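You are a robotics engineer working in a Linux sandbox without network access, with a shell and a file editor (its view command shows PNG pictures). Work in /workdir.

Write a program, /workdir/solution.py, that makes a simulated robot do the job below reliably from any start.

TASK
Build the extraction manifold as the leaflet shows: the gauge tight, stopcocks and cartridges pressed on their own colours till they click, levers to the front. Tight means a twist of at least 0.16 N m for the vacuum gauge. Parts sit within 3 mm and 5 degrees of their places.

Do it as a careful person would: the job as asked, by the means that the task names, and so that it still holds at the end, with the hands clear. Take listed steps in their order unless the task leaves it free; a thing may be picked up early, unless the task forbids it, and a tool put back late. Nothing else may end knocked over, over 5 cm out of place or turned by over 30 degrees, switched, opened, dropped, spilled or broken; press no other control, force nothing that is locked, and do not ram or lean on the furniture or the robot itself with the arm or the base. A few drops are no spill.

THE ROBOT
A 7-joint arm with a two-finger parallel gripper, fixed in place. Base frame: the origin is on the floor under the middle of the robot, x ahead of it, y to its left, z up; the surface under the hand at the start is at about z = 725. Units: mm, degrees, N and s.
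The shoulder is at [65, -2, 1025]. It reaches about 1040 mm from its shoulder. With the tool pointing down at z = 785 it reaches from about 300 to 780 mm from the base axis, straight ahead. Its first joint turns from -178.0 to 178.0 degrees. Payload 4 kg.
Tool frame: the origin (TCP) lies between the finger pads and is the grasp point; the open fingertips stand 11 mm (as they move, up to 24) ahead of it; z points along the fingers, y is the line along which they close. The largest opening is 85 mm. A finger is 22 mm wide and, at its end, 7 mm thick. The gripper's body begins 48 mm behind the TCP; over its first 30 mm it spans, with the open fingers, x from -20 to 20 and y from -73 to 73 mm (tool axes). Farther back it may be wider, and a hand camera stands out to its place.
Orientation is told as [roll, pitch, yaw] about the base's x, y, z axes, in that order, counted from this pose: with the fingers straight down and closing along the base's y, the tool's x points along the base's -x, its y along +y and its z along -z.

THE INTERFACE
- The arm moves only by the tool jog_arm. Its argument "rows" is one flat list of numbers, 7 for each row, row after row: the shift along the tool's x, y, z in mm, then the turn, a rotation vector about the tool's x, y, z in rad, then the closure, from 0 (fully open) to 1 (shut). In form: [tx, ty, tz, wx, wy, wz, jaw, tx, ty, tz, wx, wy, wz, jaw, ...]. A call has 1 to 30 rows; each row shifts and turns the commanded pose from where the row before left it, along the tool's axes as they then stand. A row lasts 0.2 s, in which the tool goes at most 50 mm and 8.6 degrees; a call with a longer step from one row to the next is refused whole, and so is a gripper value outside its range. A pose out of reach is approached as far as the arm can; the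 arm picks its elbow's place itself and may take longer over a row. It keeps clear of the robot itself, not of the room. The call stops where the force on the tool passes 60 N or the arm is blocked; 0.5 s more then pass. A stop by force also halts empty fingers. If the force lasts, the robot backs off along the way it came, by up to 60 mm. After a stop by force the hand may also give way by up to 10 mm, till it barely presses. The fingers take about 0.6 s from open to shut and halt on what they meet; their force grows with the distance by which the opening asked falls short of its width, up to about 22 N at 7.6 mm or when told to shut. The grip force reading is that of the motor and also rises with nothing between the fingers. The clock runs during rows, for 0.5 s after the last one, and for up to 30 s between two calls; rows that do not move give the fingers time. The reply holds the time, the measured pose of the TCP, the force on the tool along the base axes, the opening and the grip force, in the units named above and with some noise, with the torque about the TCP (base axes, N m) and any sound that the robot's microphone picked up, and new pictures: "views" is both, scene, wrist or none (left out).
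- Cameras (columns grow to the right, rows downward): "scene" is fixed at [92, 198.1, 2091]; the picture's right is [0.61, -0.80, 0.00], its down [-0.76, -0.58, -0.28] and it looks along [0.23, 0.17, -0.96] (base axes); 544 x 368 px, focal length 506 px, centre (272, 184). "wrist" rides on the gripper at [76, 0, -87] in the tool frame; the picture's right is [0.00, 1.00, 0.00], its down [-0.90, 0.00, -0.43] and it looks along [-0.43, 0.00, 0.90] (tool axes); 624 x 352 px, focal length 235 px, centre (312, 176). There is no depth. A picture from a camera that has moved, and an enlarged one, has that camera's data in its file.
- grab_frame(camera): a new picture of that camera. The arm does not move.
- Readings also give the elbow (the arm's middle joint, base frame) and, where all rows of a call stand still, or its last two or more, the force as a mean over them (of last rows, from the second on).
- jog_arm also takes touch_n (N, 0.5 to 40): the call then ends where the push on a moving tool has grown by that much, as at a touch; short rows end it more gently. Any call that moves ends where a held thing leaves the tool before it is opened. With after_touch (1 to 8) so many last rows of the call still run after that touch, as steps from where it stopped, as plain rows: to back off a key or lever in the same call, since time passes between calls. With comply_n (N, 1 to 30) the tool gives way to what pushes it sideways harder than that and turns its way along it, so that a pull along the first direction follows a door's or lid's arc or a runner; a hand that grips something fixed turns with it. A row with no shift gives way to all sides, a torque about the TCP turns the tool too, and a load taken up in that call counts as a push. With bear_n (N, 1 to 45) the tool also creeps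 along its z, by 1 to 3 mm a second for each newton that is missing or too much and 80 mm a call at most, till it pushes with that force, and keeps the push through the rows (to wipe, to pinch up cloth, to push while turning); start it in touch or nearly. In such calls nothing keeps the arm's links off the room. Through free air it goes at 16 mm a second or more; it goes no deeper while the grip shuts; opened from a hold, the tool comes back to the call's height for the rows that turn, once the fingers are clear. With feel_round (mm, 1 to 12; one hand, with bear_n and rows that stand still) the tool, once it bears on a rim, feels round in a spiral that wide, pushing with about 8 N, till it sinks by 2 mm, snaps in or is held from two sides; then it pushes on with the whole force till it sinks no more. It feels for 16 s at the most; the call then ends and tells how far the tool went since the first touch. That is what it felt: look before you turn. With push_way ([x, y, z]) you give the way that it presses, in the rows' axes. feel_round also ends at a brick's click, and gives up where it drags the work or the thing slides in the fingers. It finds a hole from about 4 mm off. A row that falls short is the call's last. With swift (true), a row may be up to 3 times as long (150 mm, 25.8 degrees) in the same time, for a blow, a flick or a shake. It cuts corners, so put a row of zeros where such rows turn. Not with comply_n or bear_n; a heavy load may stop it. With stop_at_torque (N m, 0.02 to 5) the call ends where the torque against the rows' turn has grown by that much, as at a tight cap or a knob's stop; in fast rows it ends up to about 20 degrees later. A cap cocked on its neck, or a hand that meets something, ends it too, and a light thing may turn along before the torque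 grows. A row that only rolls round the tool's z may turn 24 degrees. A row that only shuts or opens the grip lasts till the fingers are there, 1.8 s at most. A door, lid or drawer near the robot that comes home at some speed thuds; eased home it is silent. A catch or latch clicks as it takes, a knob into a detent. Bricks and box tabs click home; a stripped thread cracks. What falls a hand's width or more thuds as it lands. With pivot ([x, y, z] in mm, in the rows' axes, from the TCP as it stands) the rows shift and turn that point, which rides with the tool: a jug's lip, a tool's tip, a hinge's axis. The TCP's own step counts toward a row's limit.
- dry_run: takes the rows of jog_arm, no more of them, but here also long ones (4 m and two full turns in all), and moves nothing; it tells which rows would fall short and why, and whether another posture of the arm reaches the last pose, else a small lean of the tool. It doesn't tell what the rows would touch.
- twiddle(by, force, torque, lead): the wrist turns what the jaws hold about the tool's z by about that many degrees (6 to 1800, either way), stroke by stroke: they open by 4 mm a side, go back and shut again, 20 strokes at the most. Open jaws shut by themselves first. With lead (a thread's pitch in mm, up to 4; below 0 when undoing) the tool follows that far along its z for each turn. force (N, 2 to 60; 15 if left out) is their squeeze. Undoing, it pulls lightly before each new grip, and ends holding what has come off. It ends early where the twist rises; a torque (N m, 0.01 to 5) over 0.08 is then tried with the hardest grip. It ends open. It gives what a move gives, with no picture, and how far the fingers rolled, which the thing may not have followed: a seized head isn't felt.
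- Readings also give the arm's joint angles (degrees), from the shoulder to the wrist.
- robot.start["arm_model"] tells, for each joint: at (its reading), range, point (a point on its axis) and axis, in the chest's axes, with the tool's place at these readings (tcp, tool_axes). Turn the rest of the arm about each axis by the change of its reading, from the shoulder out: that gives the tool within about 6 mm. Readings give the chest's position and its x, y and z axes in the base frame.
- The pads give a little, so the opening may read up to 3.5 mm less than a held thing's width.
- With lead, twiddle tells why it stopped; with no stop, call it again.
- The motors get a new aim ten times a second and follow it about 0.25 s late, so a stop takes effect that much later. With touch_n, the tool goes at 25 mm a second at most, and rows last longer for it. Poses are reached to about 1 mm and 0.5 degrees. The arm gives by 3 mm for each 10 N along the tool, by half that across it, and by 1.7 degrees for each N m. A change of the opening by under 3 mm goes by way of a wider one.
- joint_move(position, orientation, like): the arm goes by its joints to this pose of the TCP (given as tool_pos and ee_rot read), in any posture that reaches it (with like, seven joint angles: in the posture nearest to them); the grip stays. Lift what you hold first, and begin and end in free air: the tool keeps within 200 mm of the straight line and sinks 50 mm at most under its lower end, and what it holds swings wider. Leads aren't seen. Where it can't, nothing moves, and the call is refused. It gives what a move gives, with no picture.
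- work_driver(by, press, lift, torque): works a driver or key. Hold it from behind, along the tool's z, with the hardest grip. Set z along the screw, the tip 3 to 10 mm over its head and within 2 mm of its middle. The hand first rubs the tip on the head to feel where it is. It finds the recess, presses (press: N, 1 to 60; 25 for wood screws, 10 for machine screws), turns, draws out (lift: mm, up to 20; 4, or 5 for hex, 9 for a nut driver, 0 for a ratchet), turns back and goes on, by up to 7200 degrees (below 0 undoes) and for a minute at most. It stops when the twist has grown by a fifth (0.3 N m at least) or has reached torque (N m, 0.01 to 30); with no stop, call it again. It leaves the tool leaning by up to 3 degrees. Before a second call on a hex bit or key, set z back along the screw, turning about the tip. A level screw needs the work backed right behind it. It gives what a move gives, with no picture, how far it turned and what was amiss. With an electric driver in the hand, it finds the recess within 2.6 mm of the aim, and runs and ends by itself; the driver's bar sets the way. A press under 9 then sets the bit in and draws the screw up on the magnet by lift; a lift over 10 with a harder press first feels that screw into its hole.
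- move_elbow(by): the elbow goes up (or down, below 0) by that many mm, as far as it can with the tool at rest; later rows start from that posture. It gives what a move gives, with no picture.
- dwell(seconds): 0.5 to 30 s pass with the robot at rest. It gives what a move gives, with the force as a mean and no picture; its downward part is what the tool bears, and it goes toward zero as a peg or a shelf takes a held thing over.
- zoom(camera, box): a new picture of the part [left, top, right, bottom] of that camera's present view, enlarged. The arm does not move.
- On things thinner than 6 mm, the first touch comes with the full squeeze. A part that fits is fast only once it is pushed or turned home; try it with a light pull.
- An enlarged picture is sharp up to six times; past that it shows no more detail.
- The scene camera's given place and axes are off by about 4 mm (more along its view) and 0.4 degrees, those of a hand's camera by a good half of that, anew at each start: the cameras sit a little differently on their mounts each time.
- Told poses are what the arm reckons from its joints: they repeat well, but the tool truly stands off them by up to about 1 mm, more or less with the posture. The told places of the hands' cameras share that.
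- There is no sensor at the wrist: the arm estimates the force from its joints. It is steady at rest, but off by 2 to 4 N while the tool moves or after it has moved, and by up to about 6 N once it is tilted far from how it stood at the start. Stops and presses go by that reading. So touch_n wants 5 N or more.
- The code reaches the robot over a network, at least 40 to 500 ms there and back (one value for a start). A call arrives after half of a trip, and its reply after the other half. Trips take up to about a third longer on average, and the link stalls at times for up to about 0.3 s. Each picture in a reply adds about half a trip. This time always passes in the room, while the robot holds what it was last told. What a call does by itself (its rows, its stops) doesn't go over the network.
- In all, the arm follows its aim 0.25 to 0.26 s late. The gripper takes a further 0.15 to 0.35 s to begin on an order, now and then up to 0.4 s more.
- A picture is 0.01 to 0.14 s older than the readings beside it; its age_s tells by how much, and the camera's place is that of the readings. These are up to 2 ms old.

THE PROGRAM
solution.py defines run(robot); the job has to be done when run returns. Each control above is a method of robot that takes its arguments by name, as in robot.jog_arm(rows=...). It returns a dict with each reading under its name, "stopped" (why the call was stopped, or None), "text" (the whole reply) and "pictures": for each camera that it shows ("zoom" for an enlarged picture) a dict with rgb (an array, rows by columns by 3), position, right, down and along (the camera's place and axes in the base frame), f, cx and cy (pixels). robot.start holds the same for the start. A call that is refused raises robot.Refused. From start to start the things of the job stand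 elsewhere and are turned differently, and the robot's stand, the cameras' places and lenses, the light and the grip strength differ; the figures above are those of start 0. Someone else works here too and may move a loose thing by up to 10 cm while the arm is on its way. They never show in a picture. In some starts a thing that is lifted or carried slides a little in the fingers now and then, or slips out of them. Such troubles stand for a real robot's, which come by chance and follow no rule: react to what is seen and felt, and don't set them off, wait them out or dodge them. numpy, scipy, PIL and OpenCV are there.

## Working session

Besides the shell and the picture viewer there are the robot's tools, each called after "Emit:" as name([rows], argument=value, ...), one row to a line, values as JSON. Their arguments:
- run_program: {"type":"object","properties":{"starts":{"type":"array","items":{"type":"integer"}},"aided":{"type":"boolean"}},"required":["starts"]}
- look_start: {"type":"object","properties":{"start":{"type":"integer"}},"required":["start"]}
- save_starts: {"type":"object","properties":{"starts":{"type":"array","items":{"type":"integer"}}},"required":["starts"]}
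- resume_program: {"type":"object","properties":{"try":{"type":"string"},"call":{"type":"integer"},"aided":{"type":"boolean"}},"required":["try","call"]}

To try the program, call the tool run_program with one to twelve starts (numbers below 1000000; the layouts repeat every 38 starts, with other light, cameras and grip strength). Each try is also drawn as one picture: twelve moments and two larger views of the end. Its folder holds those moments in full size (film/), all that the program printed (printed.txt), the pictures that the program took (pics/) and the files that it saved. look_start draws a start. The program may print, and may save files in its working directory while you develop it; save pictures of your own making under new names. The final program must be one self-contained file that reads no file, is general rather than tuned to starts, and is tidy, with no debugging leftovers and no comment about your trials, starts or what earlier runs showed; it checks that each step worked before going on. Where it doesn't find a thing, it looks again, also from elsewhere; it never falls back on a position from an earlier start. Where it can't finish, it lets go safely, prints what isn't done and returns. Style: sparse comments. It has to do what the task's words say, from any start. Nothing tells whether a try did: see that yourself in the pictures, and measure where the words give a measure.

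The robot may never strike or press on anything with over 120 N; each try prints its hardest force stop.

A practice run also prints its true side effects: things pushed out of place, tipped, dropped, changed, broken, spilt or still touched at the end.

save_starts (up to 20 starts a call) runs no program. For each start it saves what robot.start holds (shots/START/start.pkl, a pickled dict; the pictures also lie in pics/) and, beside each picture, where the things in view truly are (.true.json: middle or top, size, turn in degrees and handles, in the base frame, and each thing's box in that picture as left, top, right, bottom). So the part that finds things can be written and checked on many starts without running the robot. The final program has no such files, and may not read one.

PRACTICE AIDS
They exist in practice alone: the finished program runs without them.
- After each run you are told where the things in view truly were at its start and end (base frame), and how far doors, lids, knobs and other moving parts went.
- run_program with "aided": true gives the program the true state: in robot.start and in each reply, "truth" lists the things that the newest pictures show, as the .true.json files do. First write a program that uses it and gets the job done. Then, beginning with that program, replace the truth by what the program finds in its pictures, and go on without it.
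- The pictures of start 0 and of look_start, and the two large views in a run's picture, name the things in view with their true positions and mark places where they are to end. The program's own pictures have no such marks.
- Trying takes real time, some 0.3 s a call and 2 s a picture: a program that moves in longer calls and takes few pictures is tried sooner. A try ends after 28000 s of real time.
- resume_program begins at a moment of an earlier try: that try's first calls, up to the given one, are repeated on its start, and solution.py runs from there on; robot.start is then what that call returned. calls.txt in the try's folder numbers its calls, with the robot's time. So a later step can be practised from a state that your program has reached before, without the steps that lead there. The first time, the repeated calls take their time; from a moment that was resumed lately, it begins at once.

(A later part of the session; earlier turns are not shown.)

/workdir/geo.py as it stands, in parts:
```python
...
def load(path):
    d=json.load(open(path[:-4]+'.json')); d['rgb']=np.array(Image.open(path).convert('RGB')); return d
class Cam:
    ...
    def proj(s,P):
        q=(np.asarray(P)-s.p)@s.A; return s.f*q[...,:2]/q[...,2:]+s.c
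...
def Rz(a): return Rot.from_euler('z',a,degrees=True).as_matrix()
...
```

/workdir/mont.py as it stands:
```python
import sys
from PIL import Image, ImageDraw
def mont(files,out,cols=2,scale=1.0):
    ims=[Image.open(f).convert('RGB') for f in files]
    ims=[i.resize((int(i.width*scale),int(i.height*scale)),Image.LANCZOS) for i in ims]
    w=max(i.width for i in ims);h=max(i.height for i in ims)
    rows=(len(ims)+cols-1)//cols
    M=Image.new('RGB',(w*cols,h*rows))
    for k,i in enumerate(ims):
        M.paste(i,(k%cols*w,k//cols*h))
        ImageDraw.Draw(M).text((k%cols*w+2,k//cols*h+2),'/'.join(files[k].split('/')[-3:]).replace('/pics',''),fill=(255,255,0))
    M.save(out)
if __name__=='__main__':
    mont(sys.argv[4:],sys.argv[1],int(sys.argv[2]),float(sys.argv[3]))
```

Emit:
run_program(starts=[5], aided=true)

```text
start 5: the program ran to its end; ended at 212 s after 149 calls; force stops 0; side effects: none; picture: runs/004_start5/film.png
truly, at the start (base frame, mm): vacuum tank middle [368.0, 447.0, 771.0], turned -21.0 degrees; grey tube rack middle [17.0, 647.0, 760.0], turned -65.0 degrees; collection tube middle [104.0, 706.0, 763.0], turned -47.0 degrees; collection tube middle [132.0, 676.0, 763.0], turned -47.0 degrees; collection tube middle [161.0, 645.0, 763.0], turned -47.0 degrees; collection tube middle [190.0, 614.0, 763.0], turned -47.0 degrees; manifold lid middle [257.0, 704.0, 739.0], turned -31.0 degrees; red stopcock middle [663.0, 246.0, 762.0], turned -9.0 degrees; red cartridge middle [645.0, 312.0, 763.0], turned -24.0 degrees; yellow stopcock middle [583.0, 281.0, 762.0], turned -44.0 degrees; yellow cartridge middle [721.0, 278.0, 763.0], turned -24.0 degrees; green stopcock middle [703.0, 229.0, 762.0], turned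 6.0 degrees; green cartridge middle [606.0, 328.0, 763.0], turned -24.0 degrees; blue stopcock middle [623.0, 264.0, 762.0], turned -34.0 degrees; blue cartridge middle [683.0, 295.0, 763.0], turned -24.0 degrees; vacuum gauge middle [686.0, 352.0, 760.0], turned -24.0 degrees
truly, at the end (base frame, mm): vacuum tank middle [368.0, 447.0, 771.0], turned -21.0 degrees; grey tube rack middle [17.0, 647.0, 760.0], turned -65.0 degrees; collection tube middle [132.0, 676.0, 763.0], turned -47.0 degrees; collection tube middle [161.0, 645.0, 763.0], turned -47.0 degrees; collection tube middle [189.0, 614.0, 763.0], turned -47.0 degrees; manifold lid middle [331.0, 650.0, 739.0], turned -31.0 degrees; red stopcock middle [663.0, 246.0, 762.0], turned -9.0 degrees; red cartridge middle [645.0, 312.0, 763.0], turned -24.0 degrees; yellow stopcock middle [584.0, 282.0, 762.0], turned -44.0 degrees; yellow cartridge middle [721.0, 278.0, 763.0], turned -24.0 degrees; green stopcock middle [702.0, 229.0, 762.0], turned 6.0 degrees; green cartridge middle [606.0, 330.0, 763.0], turned -24.0 degrees; blue stopcock middle [622.0, 264.0, 762.0], turned -34.0 degrees; blue cartridge middle [683.0, 295.0, 763.0], turned -24.0 degrees; vacuum gauge middle [686.0, 353.0, 760.0], turned -24.0 degrees; white tube stand middle [147.0, 660.0, 738.0], turned -47.0 degrees
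per_width: 16.1 | grip_force: 33.1 | joint angles: [112.2, 70.0, 107.4, 68.5, -0.5, 71.6, 116.3] | joints allow a turn about the tool's z of: [320.0, -90.0]
jog_arm [ 420.  330. 1000.] 2.18 None clock: 203.3 | tool_pos: [421.0, 330.5, 998.6] | ee_rot: [0.2, 0.2, -46.9] | force: [-2.3, 1.7, -0.4] | moment: [-0.15, -0.43, -0.06] | gripper_width: 16.1 | grip_force: 32.8 | joint angles: [82.1, 42.8, 77.0, 82.4, -41.9, 86.9, 126.3] | joints allow a turn about the tool's z of: [320.0, -70.0]
jog_arm [190. 614. 862.] 2.01 None clock: 205.8 | tool_pos: [190.2, 614.2, 860.2] | ee_rot: [0.1, -0.3, -47.0] | force: [0.2, 1.2, -0.6] | moment: [-0.12, -0.03, 0.06] | gripper_width: 16.1 | grip_force: 32.9 | joint angles: [102.7, 65.1, 69.1, 59.7, -57.8, 86.1, 84.2] | joints allow a turn about the tool's z of: [260.0, -100.0]
jog_arm [190. 614. 844.] 0.88 None clock: 206.6 | tool_pos: [191.4, 613.4, 844.5] | ee_rot: [0.1, -0.2, -47.0] | force: [-1.6, 1.8, -1.3] | moment: [-0.25, -0.34, -0.03] | gripper_width: 16.1 | grip_force: 33.2 | joint angles: [102.7, 66.0, 68.1, 60.9, -58.2, 84.2, 84.9] | joints allow a turn about the tool's z of: [260.0, -140.0]
jog_arm [190. 614. 844.] 0.81 None clock: 207.4 | tool_pos: [189.6, 614.8, 844.2] | ee_rot: [0.0, 0.3, -47.0] | force: [-1.1, 1.7, -1.9] | moment: [-0.33, -0.23, 0.02] | gripper_width: 16.1 | grip_force: 32.8 | joint angles: [102.7, 65.8, 67.9, 61.1, -58.5, 84.0, 85.0] | joints allow a turn about the tool's z of: [260.0, -140.0]
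jog_arm [190. 614. 803.] 2.38 None clock: 209.8 | tool_pos: [189.4, 614.0, 804.1] | ee_rot: [0.1, 0.3, -47.0] | force: [1.4, 1.8, 0.2] | moment: [-0.35, 0.16, -0.11] | gripper_width: 16.1 | grip_force: 33.1 | joint angles: [103.1, 68.8, 66.8, 63.6, -60.7, 80.3, 86.7] | joints allow a turn about the tool's z of: [260.0, -140.0]
jog_arm grip 32 2.01 None clock: 211.3 | tool_pos: [189.5, 613.9, 803.2] | ee_rot: [-0.4, -0.2, -47.0] | force: [1.8, 1.9, -2.9] | mean force: [1.62, 2.13, -1.71] | moment: [-0.33, 0.13, -0.01] | gripper_width: 31.8 | grip_force: 0.1 | joint angles: [102.7, 69.1, 66.8, 62.5, -60.3, 81.0, 86.0] | joints allow a turn about the tool's z of: [260.0, -140.0]
jog_arm [190. 614. 862.] 0.6 None clock: 212.3 | tool_pos: [190.2, 613.1, 861.9] | ee_rot: [0.3, 0.1, -47.4] | force: [0.2, 2.4, -1.9] | moment: [-0.47, -0.09, -0.18] | gripper_width: 31.8 | grip_force: 0.0 | joint angles: [102.9, 64.7, 68.9, 60.6, -57.8, 85.5, 84.3] | joints allow a turn about the tool's z of: [260.0, -140.0]
```

```bash
cd /workdir; d=$(ls -d runs/*|tail -1); sed 's/| joint angles.*turn about the tool.s z of//; s/| moment[^|]*//; s/gripper_width/w/; s/grip_force/gf/;s/jog_arm //;s/clock: //;s/tool_pos: //;s/ee_rot: //' $d/printed.txt | cut -c1-200 | head -68; ls $d/pics/*zoom.png | wc -l
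```

```text
[300. 400. 950.] 0.82 None 2.3 | [301.0, 399.0, 949.9] | [0.0, 0.1, -60.0] | force: [0.2, 3.3, -1.4] | w: 85.0 | gf: 0.0 : [290.0, -170.0]
[0, 0, 0] 0.31 None 3.1 | [299.9, 399.7, 950.5] | [-0.1, 0.0, -60.0] | force: [0.9, 2.3, -1.3] | mean force: [0.82, 2.23, -1.25] | w: 85.0 | gf: 0.0 : [290.0, -170.0]
[0, 0, 0] 0.28 None 4.0 | [299.9, 399.7, 950.6] | [-0.1, 0.1, -60.0] | force: [1.0, 2.5, -1.2] | mean force: [0.93, 2.36, -1.11] | w: 85.0 | gf: 0.0 : [290.0, -170.0]
[1, 0, 0] 0.27 None 4.8 | [299.7, 401.2, 950.1] | [-0.1, 0.1, -60.0] | force: [1.0, 1.9, -0.5] | w: 85.0 | gf: 0.0 : [290.0, -170.0]
[1, 0, 0] 0.29 None 5.7 | [298.9, 401.9, 950.5] | [-0.1, 0.1, -60.0] | force: [1.2, 1.8, -0.1] | w: 85.0 | gf: 0.1 : [290.0, -170.0]
[1, 0, 0] 0.5 None 6.5 | [298.3, 402.5, 950.5] | [-0.1, 0.1, -60.0] | force: [1.1, 1.9, -0.4] | w: 85.0 | gf: 0.1 : [290.0, -170.0]
[-1, 0, 0] 0.28 None 7.3 | [299.1, 401.7, 950.4] | [-0.1, 0.1, -60.0] | force: [1.3, 2.1, -0.1] | w: 85.0 | gf: 0.1 : [290.0, -170.0]
[-1, 0, 0] 0.28 None 8.1 | [300.1, 401.0, 950.2] | [-0.1, 0.1, -60.0] | force: [0.7, 2.3, -0.4] | w: 85.0 | gf: 0.0 : [290.0, -170.0]
[-1, 0, 0] 0.29 None 8.9 | [299.9, 399.4, 950.3] | [-0.1, 0.1, -60.0] | force: [1.0, 2.6, 0.2] | w: 85.0 | gf: 0.2 : [290.0, -170.0]
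[0, 0.3, 0] 0.28 None 9.7 | [300.7, 400.1, 950.3] | [-0.1, 0.1, -60.0] | force: [0.2, 2.0, 0.4] | w: 85.0 | gf: 0.0 : [290.0, -170.0]
[0, 0.3, 0] 0.27 None 10.5 | [300.6, 400.0, 950.3] | [-0.1, 0.1, -60.0] | force: [0.4, 1.8, 0.6] | w: 85.0 | gf: 0.0 : [290.0, -170.0]
[0, 0.3, 0] 0.28 None 11.3 | [300.6, 400.0, 950.3] | [-0.1, 0.1, -60.0] | force: [0.2, 1.9, 0.7] | w: 85.0 | gf: 0.0 : [290.0, -170.0]
[0, 0, 20] 0.43 None 12.2 | [300.9, 400.8, 930.0] | [-0.1, 0.0, -60.0] | force: [0.7, 2.4, 0.9] | w: 85.0 | gf: 0.1 : [290.0, -170.0]
[0, 0, -20] 0.29 None 13.0 | [300.5, 400.2, 950.1] | [0.0, 0.1, -60.0] | force: [0.0, 3.3, -0.7] | w: 85.0 | gf: 0.1 : [290.0, -170.0]
[0, 0, 20] 0.29 None 13.8 | [301.1, 399.7, 930.2] | [-0.1, 0.1, -60.0] | force: [0.9, 3.3, 0.2] | w: 85.0 | gf: 0.0 : [290.0, -170.0]
[0, 0, -20] 0.27 None 14.6 | [301.1, 399.8, 950.3] | [0.0, 0.1, -60.0] | force: [2.9, 3.4, -2.2] | w: 85.0 | gf: 0.1 : [290.0, -170.0]
[0, 0, 0] 0.28 None 15.4 | [301.1, 400.0, 949.8] | [-0.1, 0.1, -60.0] | force: [2.9, 3.1, -1.9] | mean force: [2.99, 3.24, -2.0] | w: 85.0 | gf: 0.1 : [290.0, -170.0]
[368.72 448.87 951.04] 0.67 None 17.6 | [368.6, 449.2, 951.5] | [0.0, 0.2, -111.1] | force: [0.0, -0.1, -2.0] | w: 85.0 | gf: 0.1 : [230.0, -200.0]
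[369.88 446.32 951.04] 1.02 None 20.8 | [369.8, 446.3, 951.1] | [0.1, 0.2, 159.8] | force: [-0.7, -0.3, -1.6] | w: 85.0 | gf: 0.1 : [140.0, -290.0]
[367.28 445.13 951.04] 0.99 None 23.9 | [367.1, 444.9, 951.5] | [-0.2, 0.0, 69.4] | force: [1.5, 1.0, -1.6] | w: 85.0 | gf: 0.0 : [50.0, -360.0]
[369.88 446.32 951.04] 0.96 None 27.1 | [370.6, 447.2, 951.4] | [0.3, -0.1, 159.7] | force: [-2.4, 1.8, 1.6] | w: 85.0 | gf: 0.1 : [140.0, -290.0]
[368.72 448.87 951.04] 0.97 None 30.3 | [368.8, 447.5, 951.6] | [0.1, 0.1, -110.8] | force: [0.1, 0.1, -0.2] | w: 85.0 | gf: 0.1 : [230.0, -200.0]
[366.12 447.68 951.04] 0.96 None 33.5 | [366.3, 448.4, 951.6] | [0.3, 0.0, -20.1] | force: [0.0, 1.7, -1.1] | w: 85.0 | gf: 0.0 : [320.0, -110.0]
[464.45 389.63 859.26] 0.93 None 36.7 | [464.4, 389.2, 859.3] | [-0.5, -0.3, -111.3] | force: [-1.5, 2.6, 1.1] | w: 85.0 | gf: 0.1 : [240.0, -190.0]
[453.4  413.86 859.26] 0.9 None 39.9 | [452.2, 414.2, 859.1] | [-0.3, 0.3, 160.2] | force: [0.8, 0.7, -1.5] | w: 85.0 | gf: 0.0 : [150.0, -280.0]
[478.06 425.1  859.26] 1.1 None 43.1 | [478.4, 425.1, 859.1] | [0.1, 0.1, 69.2] | force: [0.2, 2.0, -1.7] | w: 85.0 | gf: 0.1 : [50.0, -360.0]
[453.4  413.86 859.26] 0.98 None 46.3 | [452.8, 413.4, 858.9] | [0.3, 0.0, 160.3] | force: [1.2, 0.5, -0.1] | w: 85.0 | gf: 0.0 : [150.0, -280.0]
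[300. 500. 950.] 0.9 None 49.0 | [300.1, 500.6, 950.2] | [0.3, 0.4, -120.3] | force: [0.1, 1.1, 0.6] | w: 85.0 | gf: 0.0 : [210.0, -210.0]
[245.33 684.59 856.81] 0.82 None 50.6 | [245.6, 684.1, 855.6] | [-0.1, 4.6, -121.0] | force: [0.5, -0.1, -0.1] | w: 85.0 | gf: 0.1 : [170.0, -190.0]
[244.78 708.45 858.34] 1.39 None 54.0 | [244.0, 703.0, 858.2] | [-1.0, 0.6, 171.8] | force: [-0.1, 1.9, -1.5] | w: 85.0 | gf: 0.1 : [90.0, -250.0]
[269.55 693.47 857.9 ] 1.61 None 58.6 | [270.0, 693.1, 857.3] | [-0.1, 1.8, -39.9] | force: [-2.3, 2.7, -2.1] | w: 85.0 | gf: 0.0 : [240.0, -100.0]
[259.36 706.81 859.02] 1.69 None 61.8 | [257.8, 707.0, 859.6] | [-0.2, -4.8, 50.3] | force: [0.2, 3.3, -2.4] | w: 85.0 | gf: 0.2 : [340.0, -10.0]
[160.65 673.21 869.26] 0.44 None 63.2 | [161.9, 673.6, 869.3] | [-0.1, -0.2, 42.7] | force: [-0.3, 3.3, -0.4] | w: 85.0 | gf: 0.1 : [330.0, -20.0]
[159.71 646.35 869.26] 1.08 None 66.4 | [158.6, 646.3, 869.0] | [-0.2, 0.1, -47.1] | force: [-1.6, 3.5, 0.5] | w: 85.0 | gf: 0.1 : [250.0, -110.0]
[132.85 647.29 869.26] 0.94 None 69.6 | [133.9, 646.9, 868.9] | [-0.3, 0.1, -136.9] | force: [0.1, 2.0, -1.2] | w: 85.0 | gf: 0.1 : [160.0, -200.0]
[  2.5  640.24 868.8 ] 0.45 None 70.9 | [1.7, 640.3, 869.4] | [0.4, 0.1, -155.0] | force: [1.3, 1.0, 0.1] | w: 85.0 | gf: 0.1 : [130.0, -230.0]
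[ 23.76 632.5  868.8 ] 1.01 None 74.4 | [24.0, 632.8, 868.4] | [-0.3, 0.0, -64.9] | force: [-1.0, 2.2, -0.7] | w: 85.0 | gf: 0.2 : [230.0, -170.0]
[ 31.5  653.76 868.8 ] 1.01 None 77.6 | [31.6, 653.8, 868.0] | [0.3, -0.3, 24.9] | force: [-0.1, 1.7, -2.7] | w: 85.0 | gf: 0.1 : [310.0, -50.0]
[300. 500. 950.] 0.96 None 80.6 | [300.3, 500.1, 949.4] | [-0.2, 0.1, -59.9] | force: [1.0, 1.4, 0.0] | w: 85.0 | gf: 0.0 : [270.0, -150.0]
[657.36 306.1  902.42] 1.45 None 85.0 | [657.0, 306.9, 904.2] | [0.3, 0.0, 155.9] | force: [-0.9, 2.2, -1.0] | w: 85.0 | gf: 0.0 : [140.0, -210.0]
[660.9  296.86 902.42] 1.12 None 88.4 | [661.4, 296.1, 902.8] | [0.2, 0.1, -113.9] | force: [0.1, 1.8, -0.8] | w: 85.0 | gf: 0.1 : [230.0, -120.0]
[670.14 300.4  902.42] 1.33 None 91.6 | [669.5, 300.9, 902.6] | [0.0, 0.2, -23.9] | force: [-1.4, 2.1, -1.6] | w: 85.0 | gf: 0.2 : [320.0, -30.0]
[686. 352. 862.] 0.47 None 93.0 | [686.4, 351.4, 861.3] | [-0.1, -0.3, -24.1] | force: [1.6, 3.8, -1.2] | w: 85.0 | gf: 0.1 : [310.0, -40.0]
grip 60 0.54 None 94.6 | [686.4, 351.9, 861.6] | [-0.1, -0.3, -24.0] | force: [1.6, 3.3, -1.3] | mean force: [1.57, 3.15, -1.52] | w: 59.8 | gf: 0.1 : [310.0, -40.0]
[686. 352. 823.] 0.64 None 96.3 | [686.8, 352.9, 825.5] | [0.1, 0.1, -24.0] | force: [0.7, 0.7, -1.3] | w: 60.5 | gf: 0.0 : [310.0, -40.0]
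[686. 352. 823.] 0.62 None 97.8 | [685.5, 350.3, 820.4] | [0.1, 0.2, -24.0] | force: [0.5, 0.6, -1.4] | w: 59.8 | gf: 0.1 : [310.0, -40.0]
[686. 352. 788.] 0.55 None 99.6 | [685.6, 352.1, 788.7] | [-0.1, -0.3, -24.1] | force: [2.4, 1.8, -0.9] | w: 59.8 | gf: 0.1 : [310.0, -40.0]
grip 0 1.25 None 101.0 | [685.7, 352.0, 788.8] | [-0.1, -0.3, -24.1] | force: [3.0, 1.8, -0.9] | mean force: [2.71, 1.75, -0.98] | w: 39.9 | gf: 33.0 : [310.0, -40.0]
[686. 352. 828.] 1.51 None 103.4 | [685.7, 352.5, 827.0] | [0.1, 0.1, -24.1] | force: [0.4, 2.9, -1.2] | w: 39.9 | gf: 33.0 : [310.0, -40.0]
[686. 352. 862.] 0.79 None 104.4 | [686.4, 351.9, 861.9] | [0.1, 0.1, -24.1] | force: [-1.1, 2.9, -0.3] | w: 39.9 | gf: 32.3 : [310.0, -40.0]
[ 420.  330. 1000.] 1.8 None 107.8 | [421.0, 329.5, 1000.5] | [-0.2, 0.2, -23.6] | force: [-2.7, 0.4, -1.3] | w: 39.9 | gf: 32.9 : [340.0, -50.0]
[ 420.  400. 1250.] 1.85 None 111.3 | [417.4, 399.7, 1249.9] | [-0.7, -85.2, -29.5] | force: [-0.1, -0.8, -2.8] | w: 39.9 | gf: 32.9 : [320.0, -90.0]
[ 420.  330. 1000.] 1.58 None 114.3 | [421.6, 330.4, 1000.1] | [0.5, 0.2, -23.8] | force: [-1.2, 1.0, -0.8] | w: 39.9 | gf: 32.8 : [340.0, -50.0]
[686. 352. 862.] 1.39 None 116.7 | [686.2, 350.0, 862.3] | [-0.2, -0.4, -24.3] | force: [-0.9, 1.1, -1.7] | w: 39.9 | gf: 32.9 : [310.0, -40.0]
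[686. 352. 828.] 0.66 None 117.9 | [685.7, 353.3, 828.5] | [0.0, 0.1, -23.8] | force: [0.2, 1.9, -1.7] | w: 39.9 | gf: 32.4 : [310.0, -40.0]
[686. 352. 828.] 0.72 None 118.9 | [685.8, 350.8, 827.4] | [0.0, 0.1, -24.3] | force: [-0.2, 2.8, -2.5] | w: 39.9 | gf: 32.9 : [310.0, -40.0]
[686. 352. 787.] 1.92 None 121.3 | [686.1, 351.4, 788.9] | [0.0, 0.1, -23.8] | force: [0.0, 2.9, 1.5] | w: 39.9 | gf: 33.2 : [310.0, -40.0]
grip 60 1.56 None 123.1 | [685.8, 351.4, 786.9] | [0.0, 0.1, -23.8] | force: [0.3, 2.8, -1.9] | mean force: [0.23, 2.7, 0.02] | w: 60.9 | gf: 0.0 : [310.0, -40.0]
[686. 352. 862.] 0.39 None 124.2 | [686.0, 352.2, 862.1] | [0.1, -0.3, -24.3] | force: [1.3, 3.6, -1.9] | w: 60.9 | gf: 0.0 : [300.0, -40.0]
[586.13 284.24 862.  ] 1.34 None 127.6 | [586.6, 284.4, 862.7] | [-0.3, 0.0, -133.9] | force: [-1.4, -1.1, -0.1] | w: 60.9 | gf: 0.1 : [230.0, -180.0]
grip 30 0.46 None 129.2 | [586.8, 284.3, 862.8] | [-0.3, 0.0, -133.9] | force: [-1.6, -1.3, -0.8] | mean force: [-1.43, -1.34, -0.71] | w: 29.7 | gf: 0.1 : [230.0, -180.0]
[586.13 284.24 824.  ] 0.39 None 130.3 | [586.2, 283.2, 823.1] | [0.1, -0.3, -133.9] | force: [0.1, 1.7, -0.3] | w: 29.7 | gf: 0.2 : [230.0, -190.0]
[586.13 284.24 824.  ] 0.39 None 131.1 | [586.2, 285.1, 824.4] | [0.1, 0.2, -134.0] | force: [1.1, 1.9, 0.2] | w: 29.7 | gf: 0.0 : [230.0, -190.0]
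[586.13 284.24 789.  ] 0.64 None 132.7 | [585.2, 283.5, 790.1] | [0.0, -0.4, -133.9] | force: [-0.6, 0.3, -0.9] | w: 29.7 | gf: 0.0 : [230.0, -190.0]
grip 0 1.21 None 134.1 | [585.8, 284.4, 789.4] | [0.1, -0.4, -133.9] | force: [-0.3, 0.1, 0.1] | mean force: [-0.33, 0.0, -0.11] | w: 13.3 | gf: 32.1 : [230.0, -190.0]
[586.13 284.24 829.  ] 1.41 None 135.7 | [585.8, 284.0, 828.6] | [0.0, 0.1, -133.9] | force: [0.0, 2.0, -1.2] | w: 12.9 | gf: 32.7 : [230.0, -190.0]
[586.13 284.24 862.  ] 0.59 None 136.7 | [586.8, 283.8, 862.3] | [0.0, 0.2, -134.4] | force: [-0.8, 2.0, -1.8] | w: 12.9 | gf: 33.4 : [230.0, -180.0]
[ 420.  330. 1000.] 1.27 None 138.4 | [419.8, 329.1, 1000.8] | [0.0, 0.2, -134.0] | force: [0.6, 1.9, -2.2] | w: 12.9 | gf: 32.7 : [230.0, -160.0]
39
```

```bash
cd /workdir; d=runs/004_start5; grep 'grip 0' $d/printed.txt | cut -c1-260; ls $d/pics/*zoom.png | xargs -n1 basename | tr '\n' ' '; python3 mont.py tmp/a.png 4 0.8 $(ls $d/pics/*zoom.png | tail -16); python3 mont.py tmp/b.png 4 0.7 $(ls $d/pics/*zoom.png | head -23)
```

```text
jog_arm grip 0 1.25 None clock: 101.0 | tool_pos: [685.7, 352.0, 788.8] | ee_rot: [-0.1, -0.3, -24.1] | force: [3.0, 1.8, -0.9] | mean force: [2.71, 1.75, -0.98] | moment: [-0.34, 0.43, -0.11] | gripper_width: 39.9 | grip_force: 33.0 | joint angles: [39.3, 78.
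jog_arm grip 0 1.21 None clock: 134.1 | tool_pos: [585.8, 284.4, 789.4] | ee_rot: [0.1, -0.4, -133.9] | force: [-0.3, 0.1, 0.1] | mean force: [-0.33, 0.0, -0.11] | moment: [-0.06, -0.08, -0.23] | gripper_width: 13.3 | grip_force: 32.1 | joint angles: [58.4, 72
jog_arm grip 0 0.82 None clock: 163.9 | tool_pos: [605.5, 328.5, 804.1] | ee_rot: [-0.1, 0.0, -23.8] | force: [0.5, 0.4, -0.8] | mean force: [0.53, 0.37, -0.72] | moment: [-0.18, 0.17, -0.05] | gripper_width: 18.9 | grip_force: 32.9 | joint angles: [53.8, 67.8
jog_arm grip 0 0.89 None clock: 192.4 | tool_pos: [189.6, 614.1, 804.2] | ee_rot: [0.0, -0.3, -47.2] | force: [-0.5, 2.2, -1.8] | mean force: [-0.47, 2.12, -1.69] | moment: [-0.46, -0.26, -0.04] | gripper_width: 16.1 | grip_force: 33.0 | joint angles: [103.1, 
022_zoom.png 024_zoom.png 027_zoom.png 029_zoom.png 032_zoom.png 034_zoom.png 037_zoom.png 039_zoom.png 042_zoom.png 044_zoom.png 048_zoom.png 050_zoom.png 053_zoom.png 056_zoom.png 058_zoom.png 060_zoom.png 063_zoom.png 065_zoom.png 067_zoom.png 070_zoom.png 074_zoom.png 076_zoom.png 079_zoom.png 085_zoom.png 088_zoom.png 092_zoom.png 096_zoom.png 111_zoom.png 114_zoom.png 117_zoom.png 121_zoom.png 135_zoom.png 139_zoom.png 142_zoom.png 145_zoom.png 159_zoom.png 162_zoom.png 165_zoom.png 169_zoom.png 
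```

View /workdir/tmp/a.png

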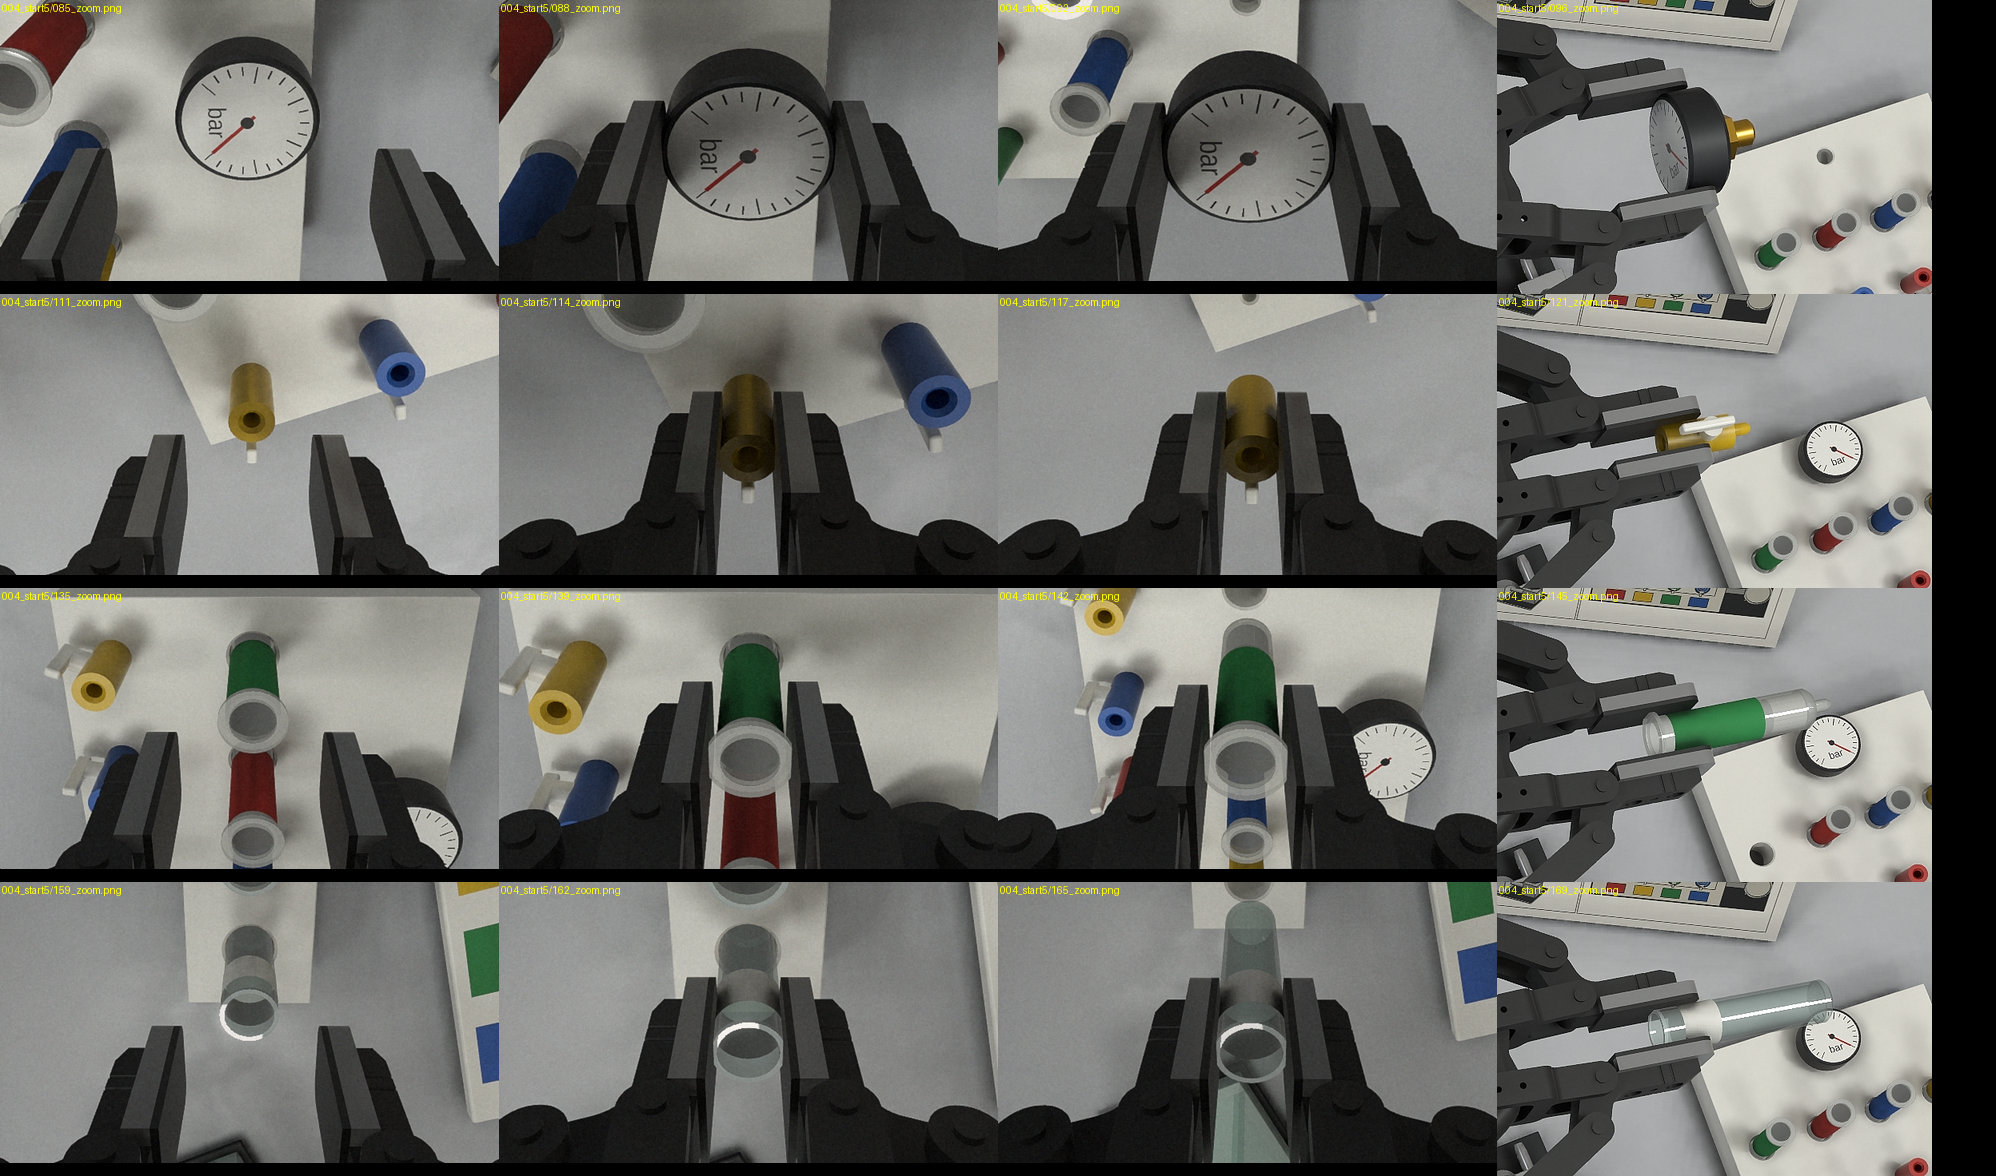

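View /workdir/tmp/b.png

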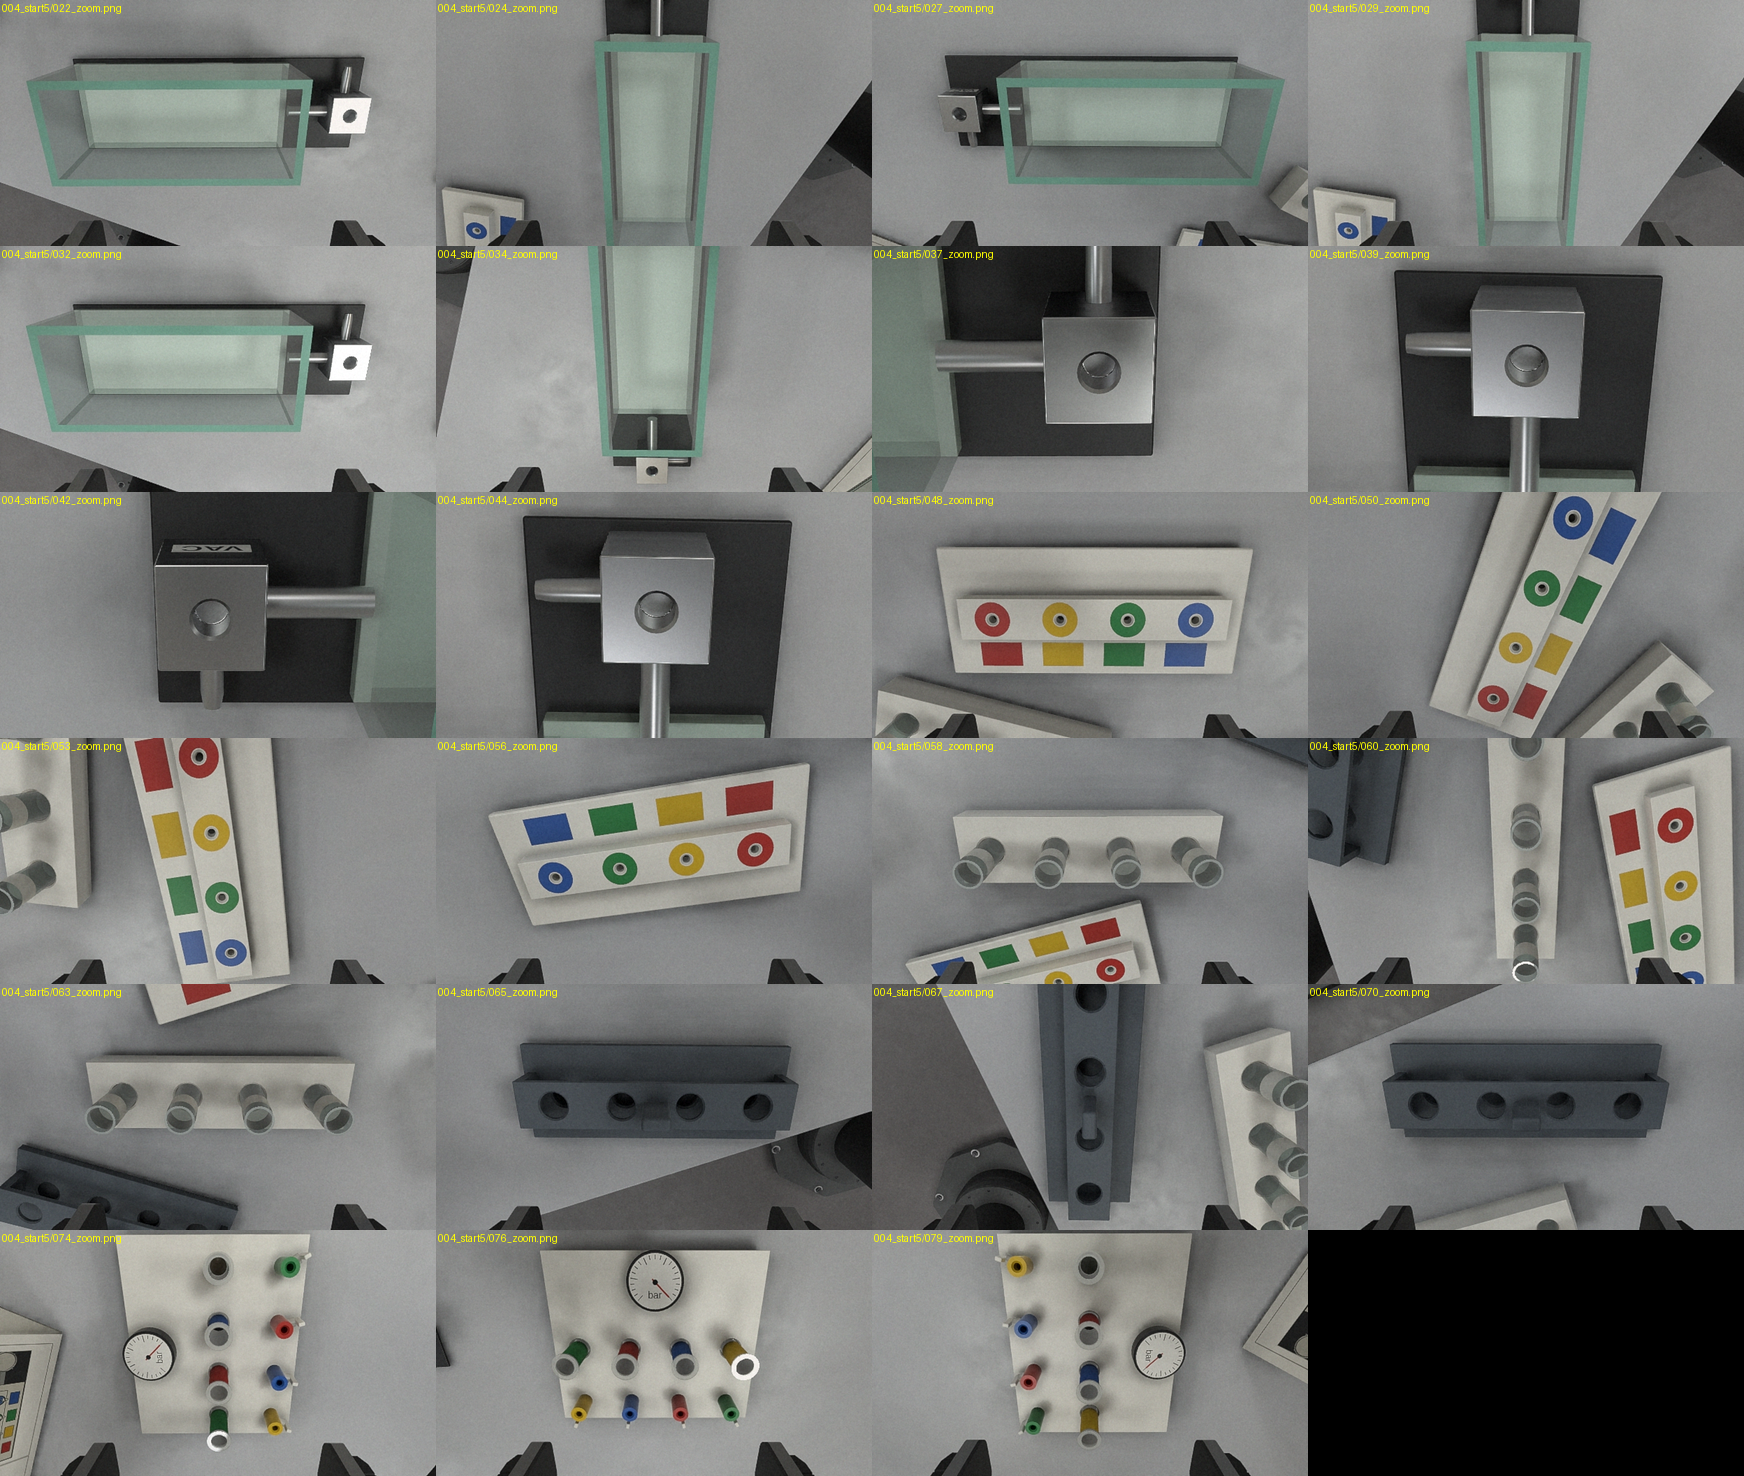

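```bash
cd /workdir; cat > tmp/dims.py <<'E'
import sys; sys.path.insert(0,'.')
from geo import *
np.set_printoptions(precision=2,suppress=True,linewidth=200)
def feat(rgb):
    g=np.log(cv2.GaussianBlur(rgb.astype(np.float32),(0,0),.7)+8)
    g=cv2.GaussianBlur(rgb.astype(np.float32),(0,0),.7)/100
    return g
L=np.ones(3)/3; GR=np.array([-1,1,0.])
def seg(a,b,pol,n=14):
    a=np.array(a,float);b=np.array(b,float);t=np.linspace(.08,.92,n)[:,None]
    return np.hstack([a+t*(b-a),np.tile((b-a)/np.linalg.norm(b-a),(n,1)),np.tile(pol,(n,1))])
def rect(x,y,z,a,b,pol,n=14):
    c=[(x-a,y-b,z),(x+a,y-b,z),(x+a,y+b,z),(x-a,y+b,z)]
    return np.vstack([seg(c[i],c[(i+1)%4],pol,n) for i in range(4)])
def circ(x,y,z,r,pol,n=24):
    t=np.arange(n)*2*np.pi/n
    return np.c_[x+r*np.cos(t),y+r*np.sin(t),z+0*t,-np.sin(t),np.cos(t),0*t,np.tile(pol,(n,1))]
X=[-63,-21,21,63]
COL=dict(r=np.array([1,-1,0.]),y=np.array([.5,.5,-1]),g=np.array([-1,1,0.]),b=np.array([-1,0,1.]))
M={
'tank':(dict(x=368,y=447,a=-21,ox=96,oy=40,ix=90,iy=34,h=93,gx=110,gz=43,gb=15,gr=6),lambda d:np.vstack([rect(-33,0,d['h'],d['ox'],d['oy'],GR),rect(-33,0,d['h'],d['ix'],d['iy'],-GR),rect(d['gx'],0,d['gz'],d['gb'],d['gb'],L,8),circ(d['gx'],0,d['gz'],d['gr'],-L)]),['022','024','027','029','032','034','037','039','042','044']),
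'lid':(dict(x=257,y=704,a=-31,ox=98,oy=42,pz=16,h=28,r=11,ri=4.5,py=-28,pa=14,pb=9,bx=84,by=13),lambda d:np.vstack([rect(0,0,d['pz'],d['ox'],d['oy'],L),rect(0,0,d['h'],d['bx'],d['by'],L)]+[e for x,c in zip(X,'rygb') for e in(circ(x,0,d['h'],d['r'],COL[c]),circ(x,0,d['h'],d['ri'],-COL[c],12),rect(x,d['py'],d['pz'],d['pa'],d['pb'],COL[c],5))]),['048','050','053','056']),
'stand':(dict(x=146.75,y=660.25,a=-47,ox=84,oy=22,pz=25,h=71,r=8,ri=6.5),lambda d:np.vstack([rect(0,0,d['pz'],d['ox'],d['oy'],L)]+[e for x in X for e in(circ(x,0,d['h'],d['ri'],-L),)]),['058','060','063']),
'rack':(dict(x=17,y=647,a=-65,ox=89,oy=33,pz=6,h=37,r=9,bx=86,by=15),lambda d:np.vstack([rect(0,0,d['pz'],d['ox'],d['oy'],-L*.6),rect(0,0,d['h'],d['bx'],d['by'],0*L)]+[circ(x,0,d['h'],d['r'],-L) for x in X]),['065','067','070']),
'tray':(dict(x=663.75,y=303.25,a=-24,ox=84,oy=68,cy=2,pz=28,sy=-48,sz=54,cz=73,ci=6.3,gy=54,gz=51,gr=18.5,sr=6.5),lambda d:np.vstack([rect(0,d['cy'],d['pz'],d['ox'],d['oy'],L),circ(0,d['gy'],d['gz'],d['gr'],L,40)]+[e for x,c in zip(X,'ybrg') for e in(circ(x,0,d['cz'],d['ci'],-L),circ(x,d['sy'],d['sz'],d['sr'],0*L))]),['074','076','079']),
}
keys=[(m,k) for m in M for k in M[m][0]]
pics=[(m,n,load(f'runs/004_start5/pics/{n}_zoom.png')) for m in M for n in M[m][2]]
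x=np.r_[[M[m][0][k] for m,k in keys],np.zeros(6+3*len(pics))];nk=len(keys)
def world(m,x):
    d={k:x[i] for i,(mm,k) in enumerate(keys) if mm==m};E=M[m][1](d);R=Rz(d['a'])
    return E[:,:3]@R.T+[d['x'],d['y'],725],E[:,3:6]@R.T,E[:,6:]
def cam(i,x):
    c=Cam(pics[i][2],x[nk:nk+6]);c.p=c.p+x[nk+6+3*i:nk+9+3*i];return c
F=[feat(p[2]['rgb']) for p in pics]
for rng in (9,7,5,4,3,2.5):
    obs=[]
    for i,(m,n,d) in enumerate(pics):
        P,T,W=world(m,x);c=cam(i,x);u=c.proj(P);t=c.proj(P+.1*T)-u;t/=np.linalg.norm(t,axis=1,keepdims=True);nr=np.c_[t[:,1],-t[:,0]]
        s=np.arange(-rng-1,rng+1.01,.25);q=(u[:,None]+s[None,:,None]*nr[:,None])
        pr=np.mean([cv2.remap(F[i],(q+k*t[:,None]).astype(np.float32),None,cv2.INTER_CUBIC) for k in(-2,-1,0,1,2)],0)
        g=pr[:,4:]-pr[:,:-4];ss=s[2:-2]
        r=np.where(np.abs(W).sum(1)[:,None]>0,(g*W[:,None]).sum(2),np.abs(g).mean(2));j=r.argmax(1)
        ok=(j>0)&(j<len(ss)-1)&(r.max(1)>.015)&(u>12).all(1)&(u<[612,340]).all(1)
        obs.append((ok,u+ss[j][:,None]*nr,nr))
    def res(x):
        Ws={m:world(m,x)[0] for m in M}
        return np.concatenate([((cam(i,x).proj(Ws[pics[i][0]])-o[1])*o[2]).sum(1)[o[0]] for i,o in enumerate(obs)]+[np.repeat(x[nk+6:]*.5,40)])
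    r=least_squares(res,x,loss='cauchy',f_scale=rng/6,max_nfev=25);x=r.x
    print(rng,np.median(np.abs(r.fun)))
for m in M: print(m,{k:round(float(x[i]),2) for i,(mm,k) in enumerate(keys) if mm==m})
print(x[nk:nk+6]);print(x[nk+6:].reshape(-1,3).T)
ims=[]
for i in (0,7,10,14,17,21):
    im=cv2.resize(pics[i][2]['rgb'],None,fx=1.5,fy=1.5,interpolation=cv2.INTER_CUBIC)
    for u in cam(i,x).proj(world(pics[i][0],x)[0]): cv2.circle(im,tuple(np.round((u+.5)*1.5-.5).astype(int)),1,(255,0,255),-1)
    ims.append(im)
Image.fromarray(np.vstack([np.hstack(ims[i:i+2]) for i in(0,2,4)])).save('tmp/a.png')
E
time python3 tmp/dims.py
```

```text
9 0.11304423877225528
7 0.08068951648540776
5 0.060458969294472746
4 0.0533295383050508
3 0.05081207927559922
2.5 0.04474858478867682
tank {'x': 367.46, 'y': 445.91, 'a': -20.66, 'ox': 96.01, 'oy': 40.02, 'ix': 89.92, 'iy': 33.96, 'h': 92.79, 'gx': 112.9, 'gz': 41.53, 'gb': 15.79, 'gr': 6.3}
lid {'x': 256.75, 'y': 702.33, 'a': -30.89, 'ox': 97.35, 'oy': 41.65, 'pz': 13.6, 'h': 27.54, 'r': 10.8, 'ri': 4.28, 'py': -27.52, 'pa': 13.88, 'pb': 8.39, 'bx': 83.61, 'by': 12.89}
stand {'x': 146.47, 'y': 659.32, 'a': -46.87, 'ox': 83.73, 'oy': 21.82, 'pz': 25.68, 'h': 70.69, 'r': -40542851807.0, 'ri': 6.77}
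rack {'x': 16.61, 'y': 645.99, 'a': -65.26, 'ox': 89.56, 'oy': 33.47, 'pz': 7.45, 'h': 36.65, 'r': 8.49, 'bx': 86.28, 'by': 14.99}
tray {'x': 662.97, 'y': 302.19, 'a': -23.72, 'ox': 83.8, 'oy': 69.91, 'cy': 3.94, 'pz': 27.55, 'sy': -49.2, 'sz': 55.57, 'cz': 71.98, 'ci': 6.29, 'gy': 53.96, 'gz': 50.92, 'gr': 18.1, 'sr': 4.8}
[-0.1  -1.3  -2.27 -0.06 -0.06 -0.16]
[[ 0.   -0.03  0.15  0.07 -0.07  0.17 -0.1  -0.03 -0.22  0.05 -0.01  0.08  0.04 -0.11 -0.03 -0.09  0.12 -0.12  0.01  0.11  0.02  0.09 -0.11]
 [-0.07  0.   -0.24 -0.18  0.02  0.34 -0.01  0.31 -0.22  0.09  0.03  0.01 -0.06  0.02  0.14 -0.05 -0.09 -0.05  0.    0.04  0.19 -0.17 -0.02]
 [ 0.25  0.06 -0.17 -0.   -0.07  0.15  0.04  0.02 -0.24 -0.04  0.1   0.06 -0.02 -0.13  0.11 -0.1  -0.01 -0.12 -0.06  0.18 -0.12  0.07  0.05]]
real	0m38.199s
user	0m51.836s
sys	0m0.373s
```

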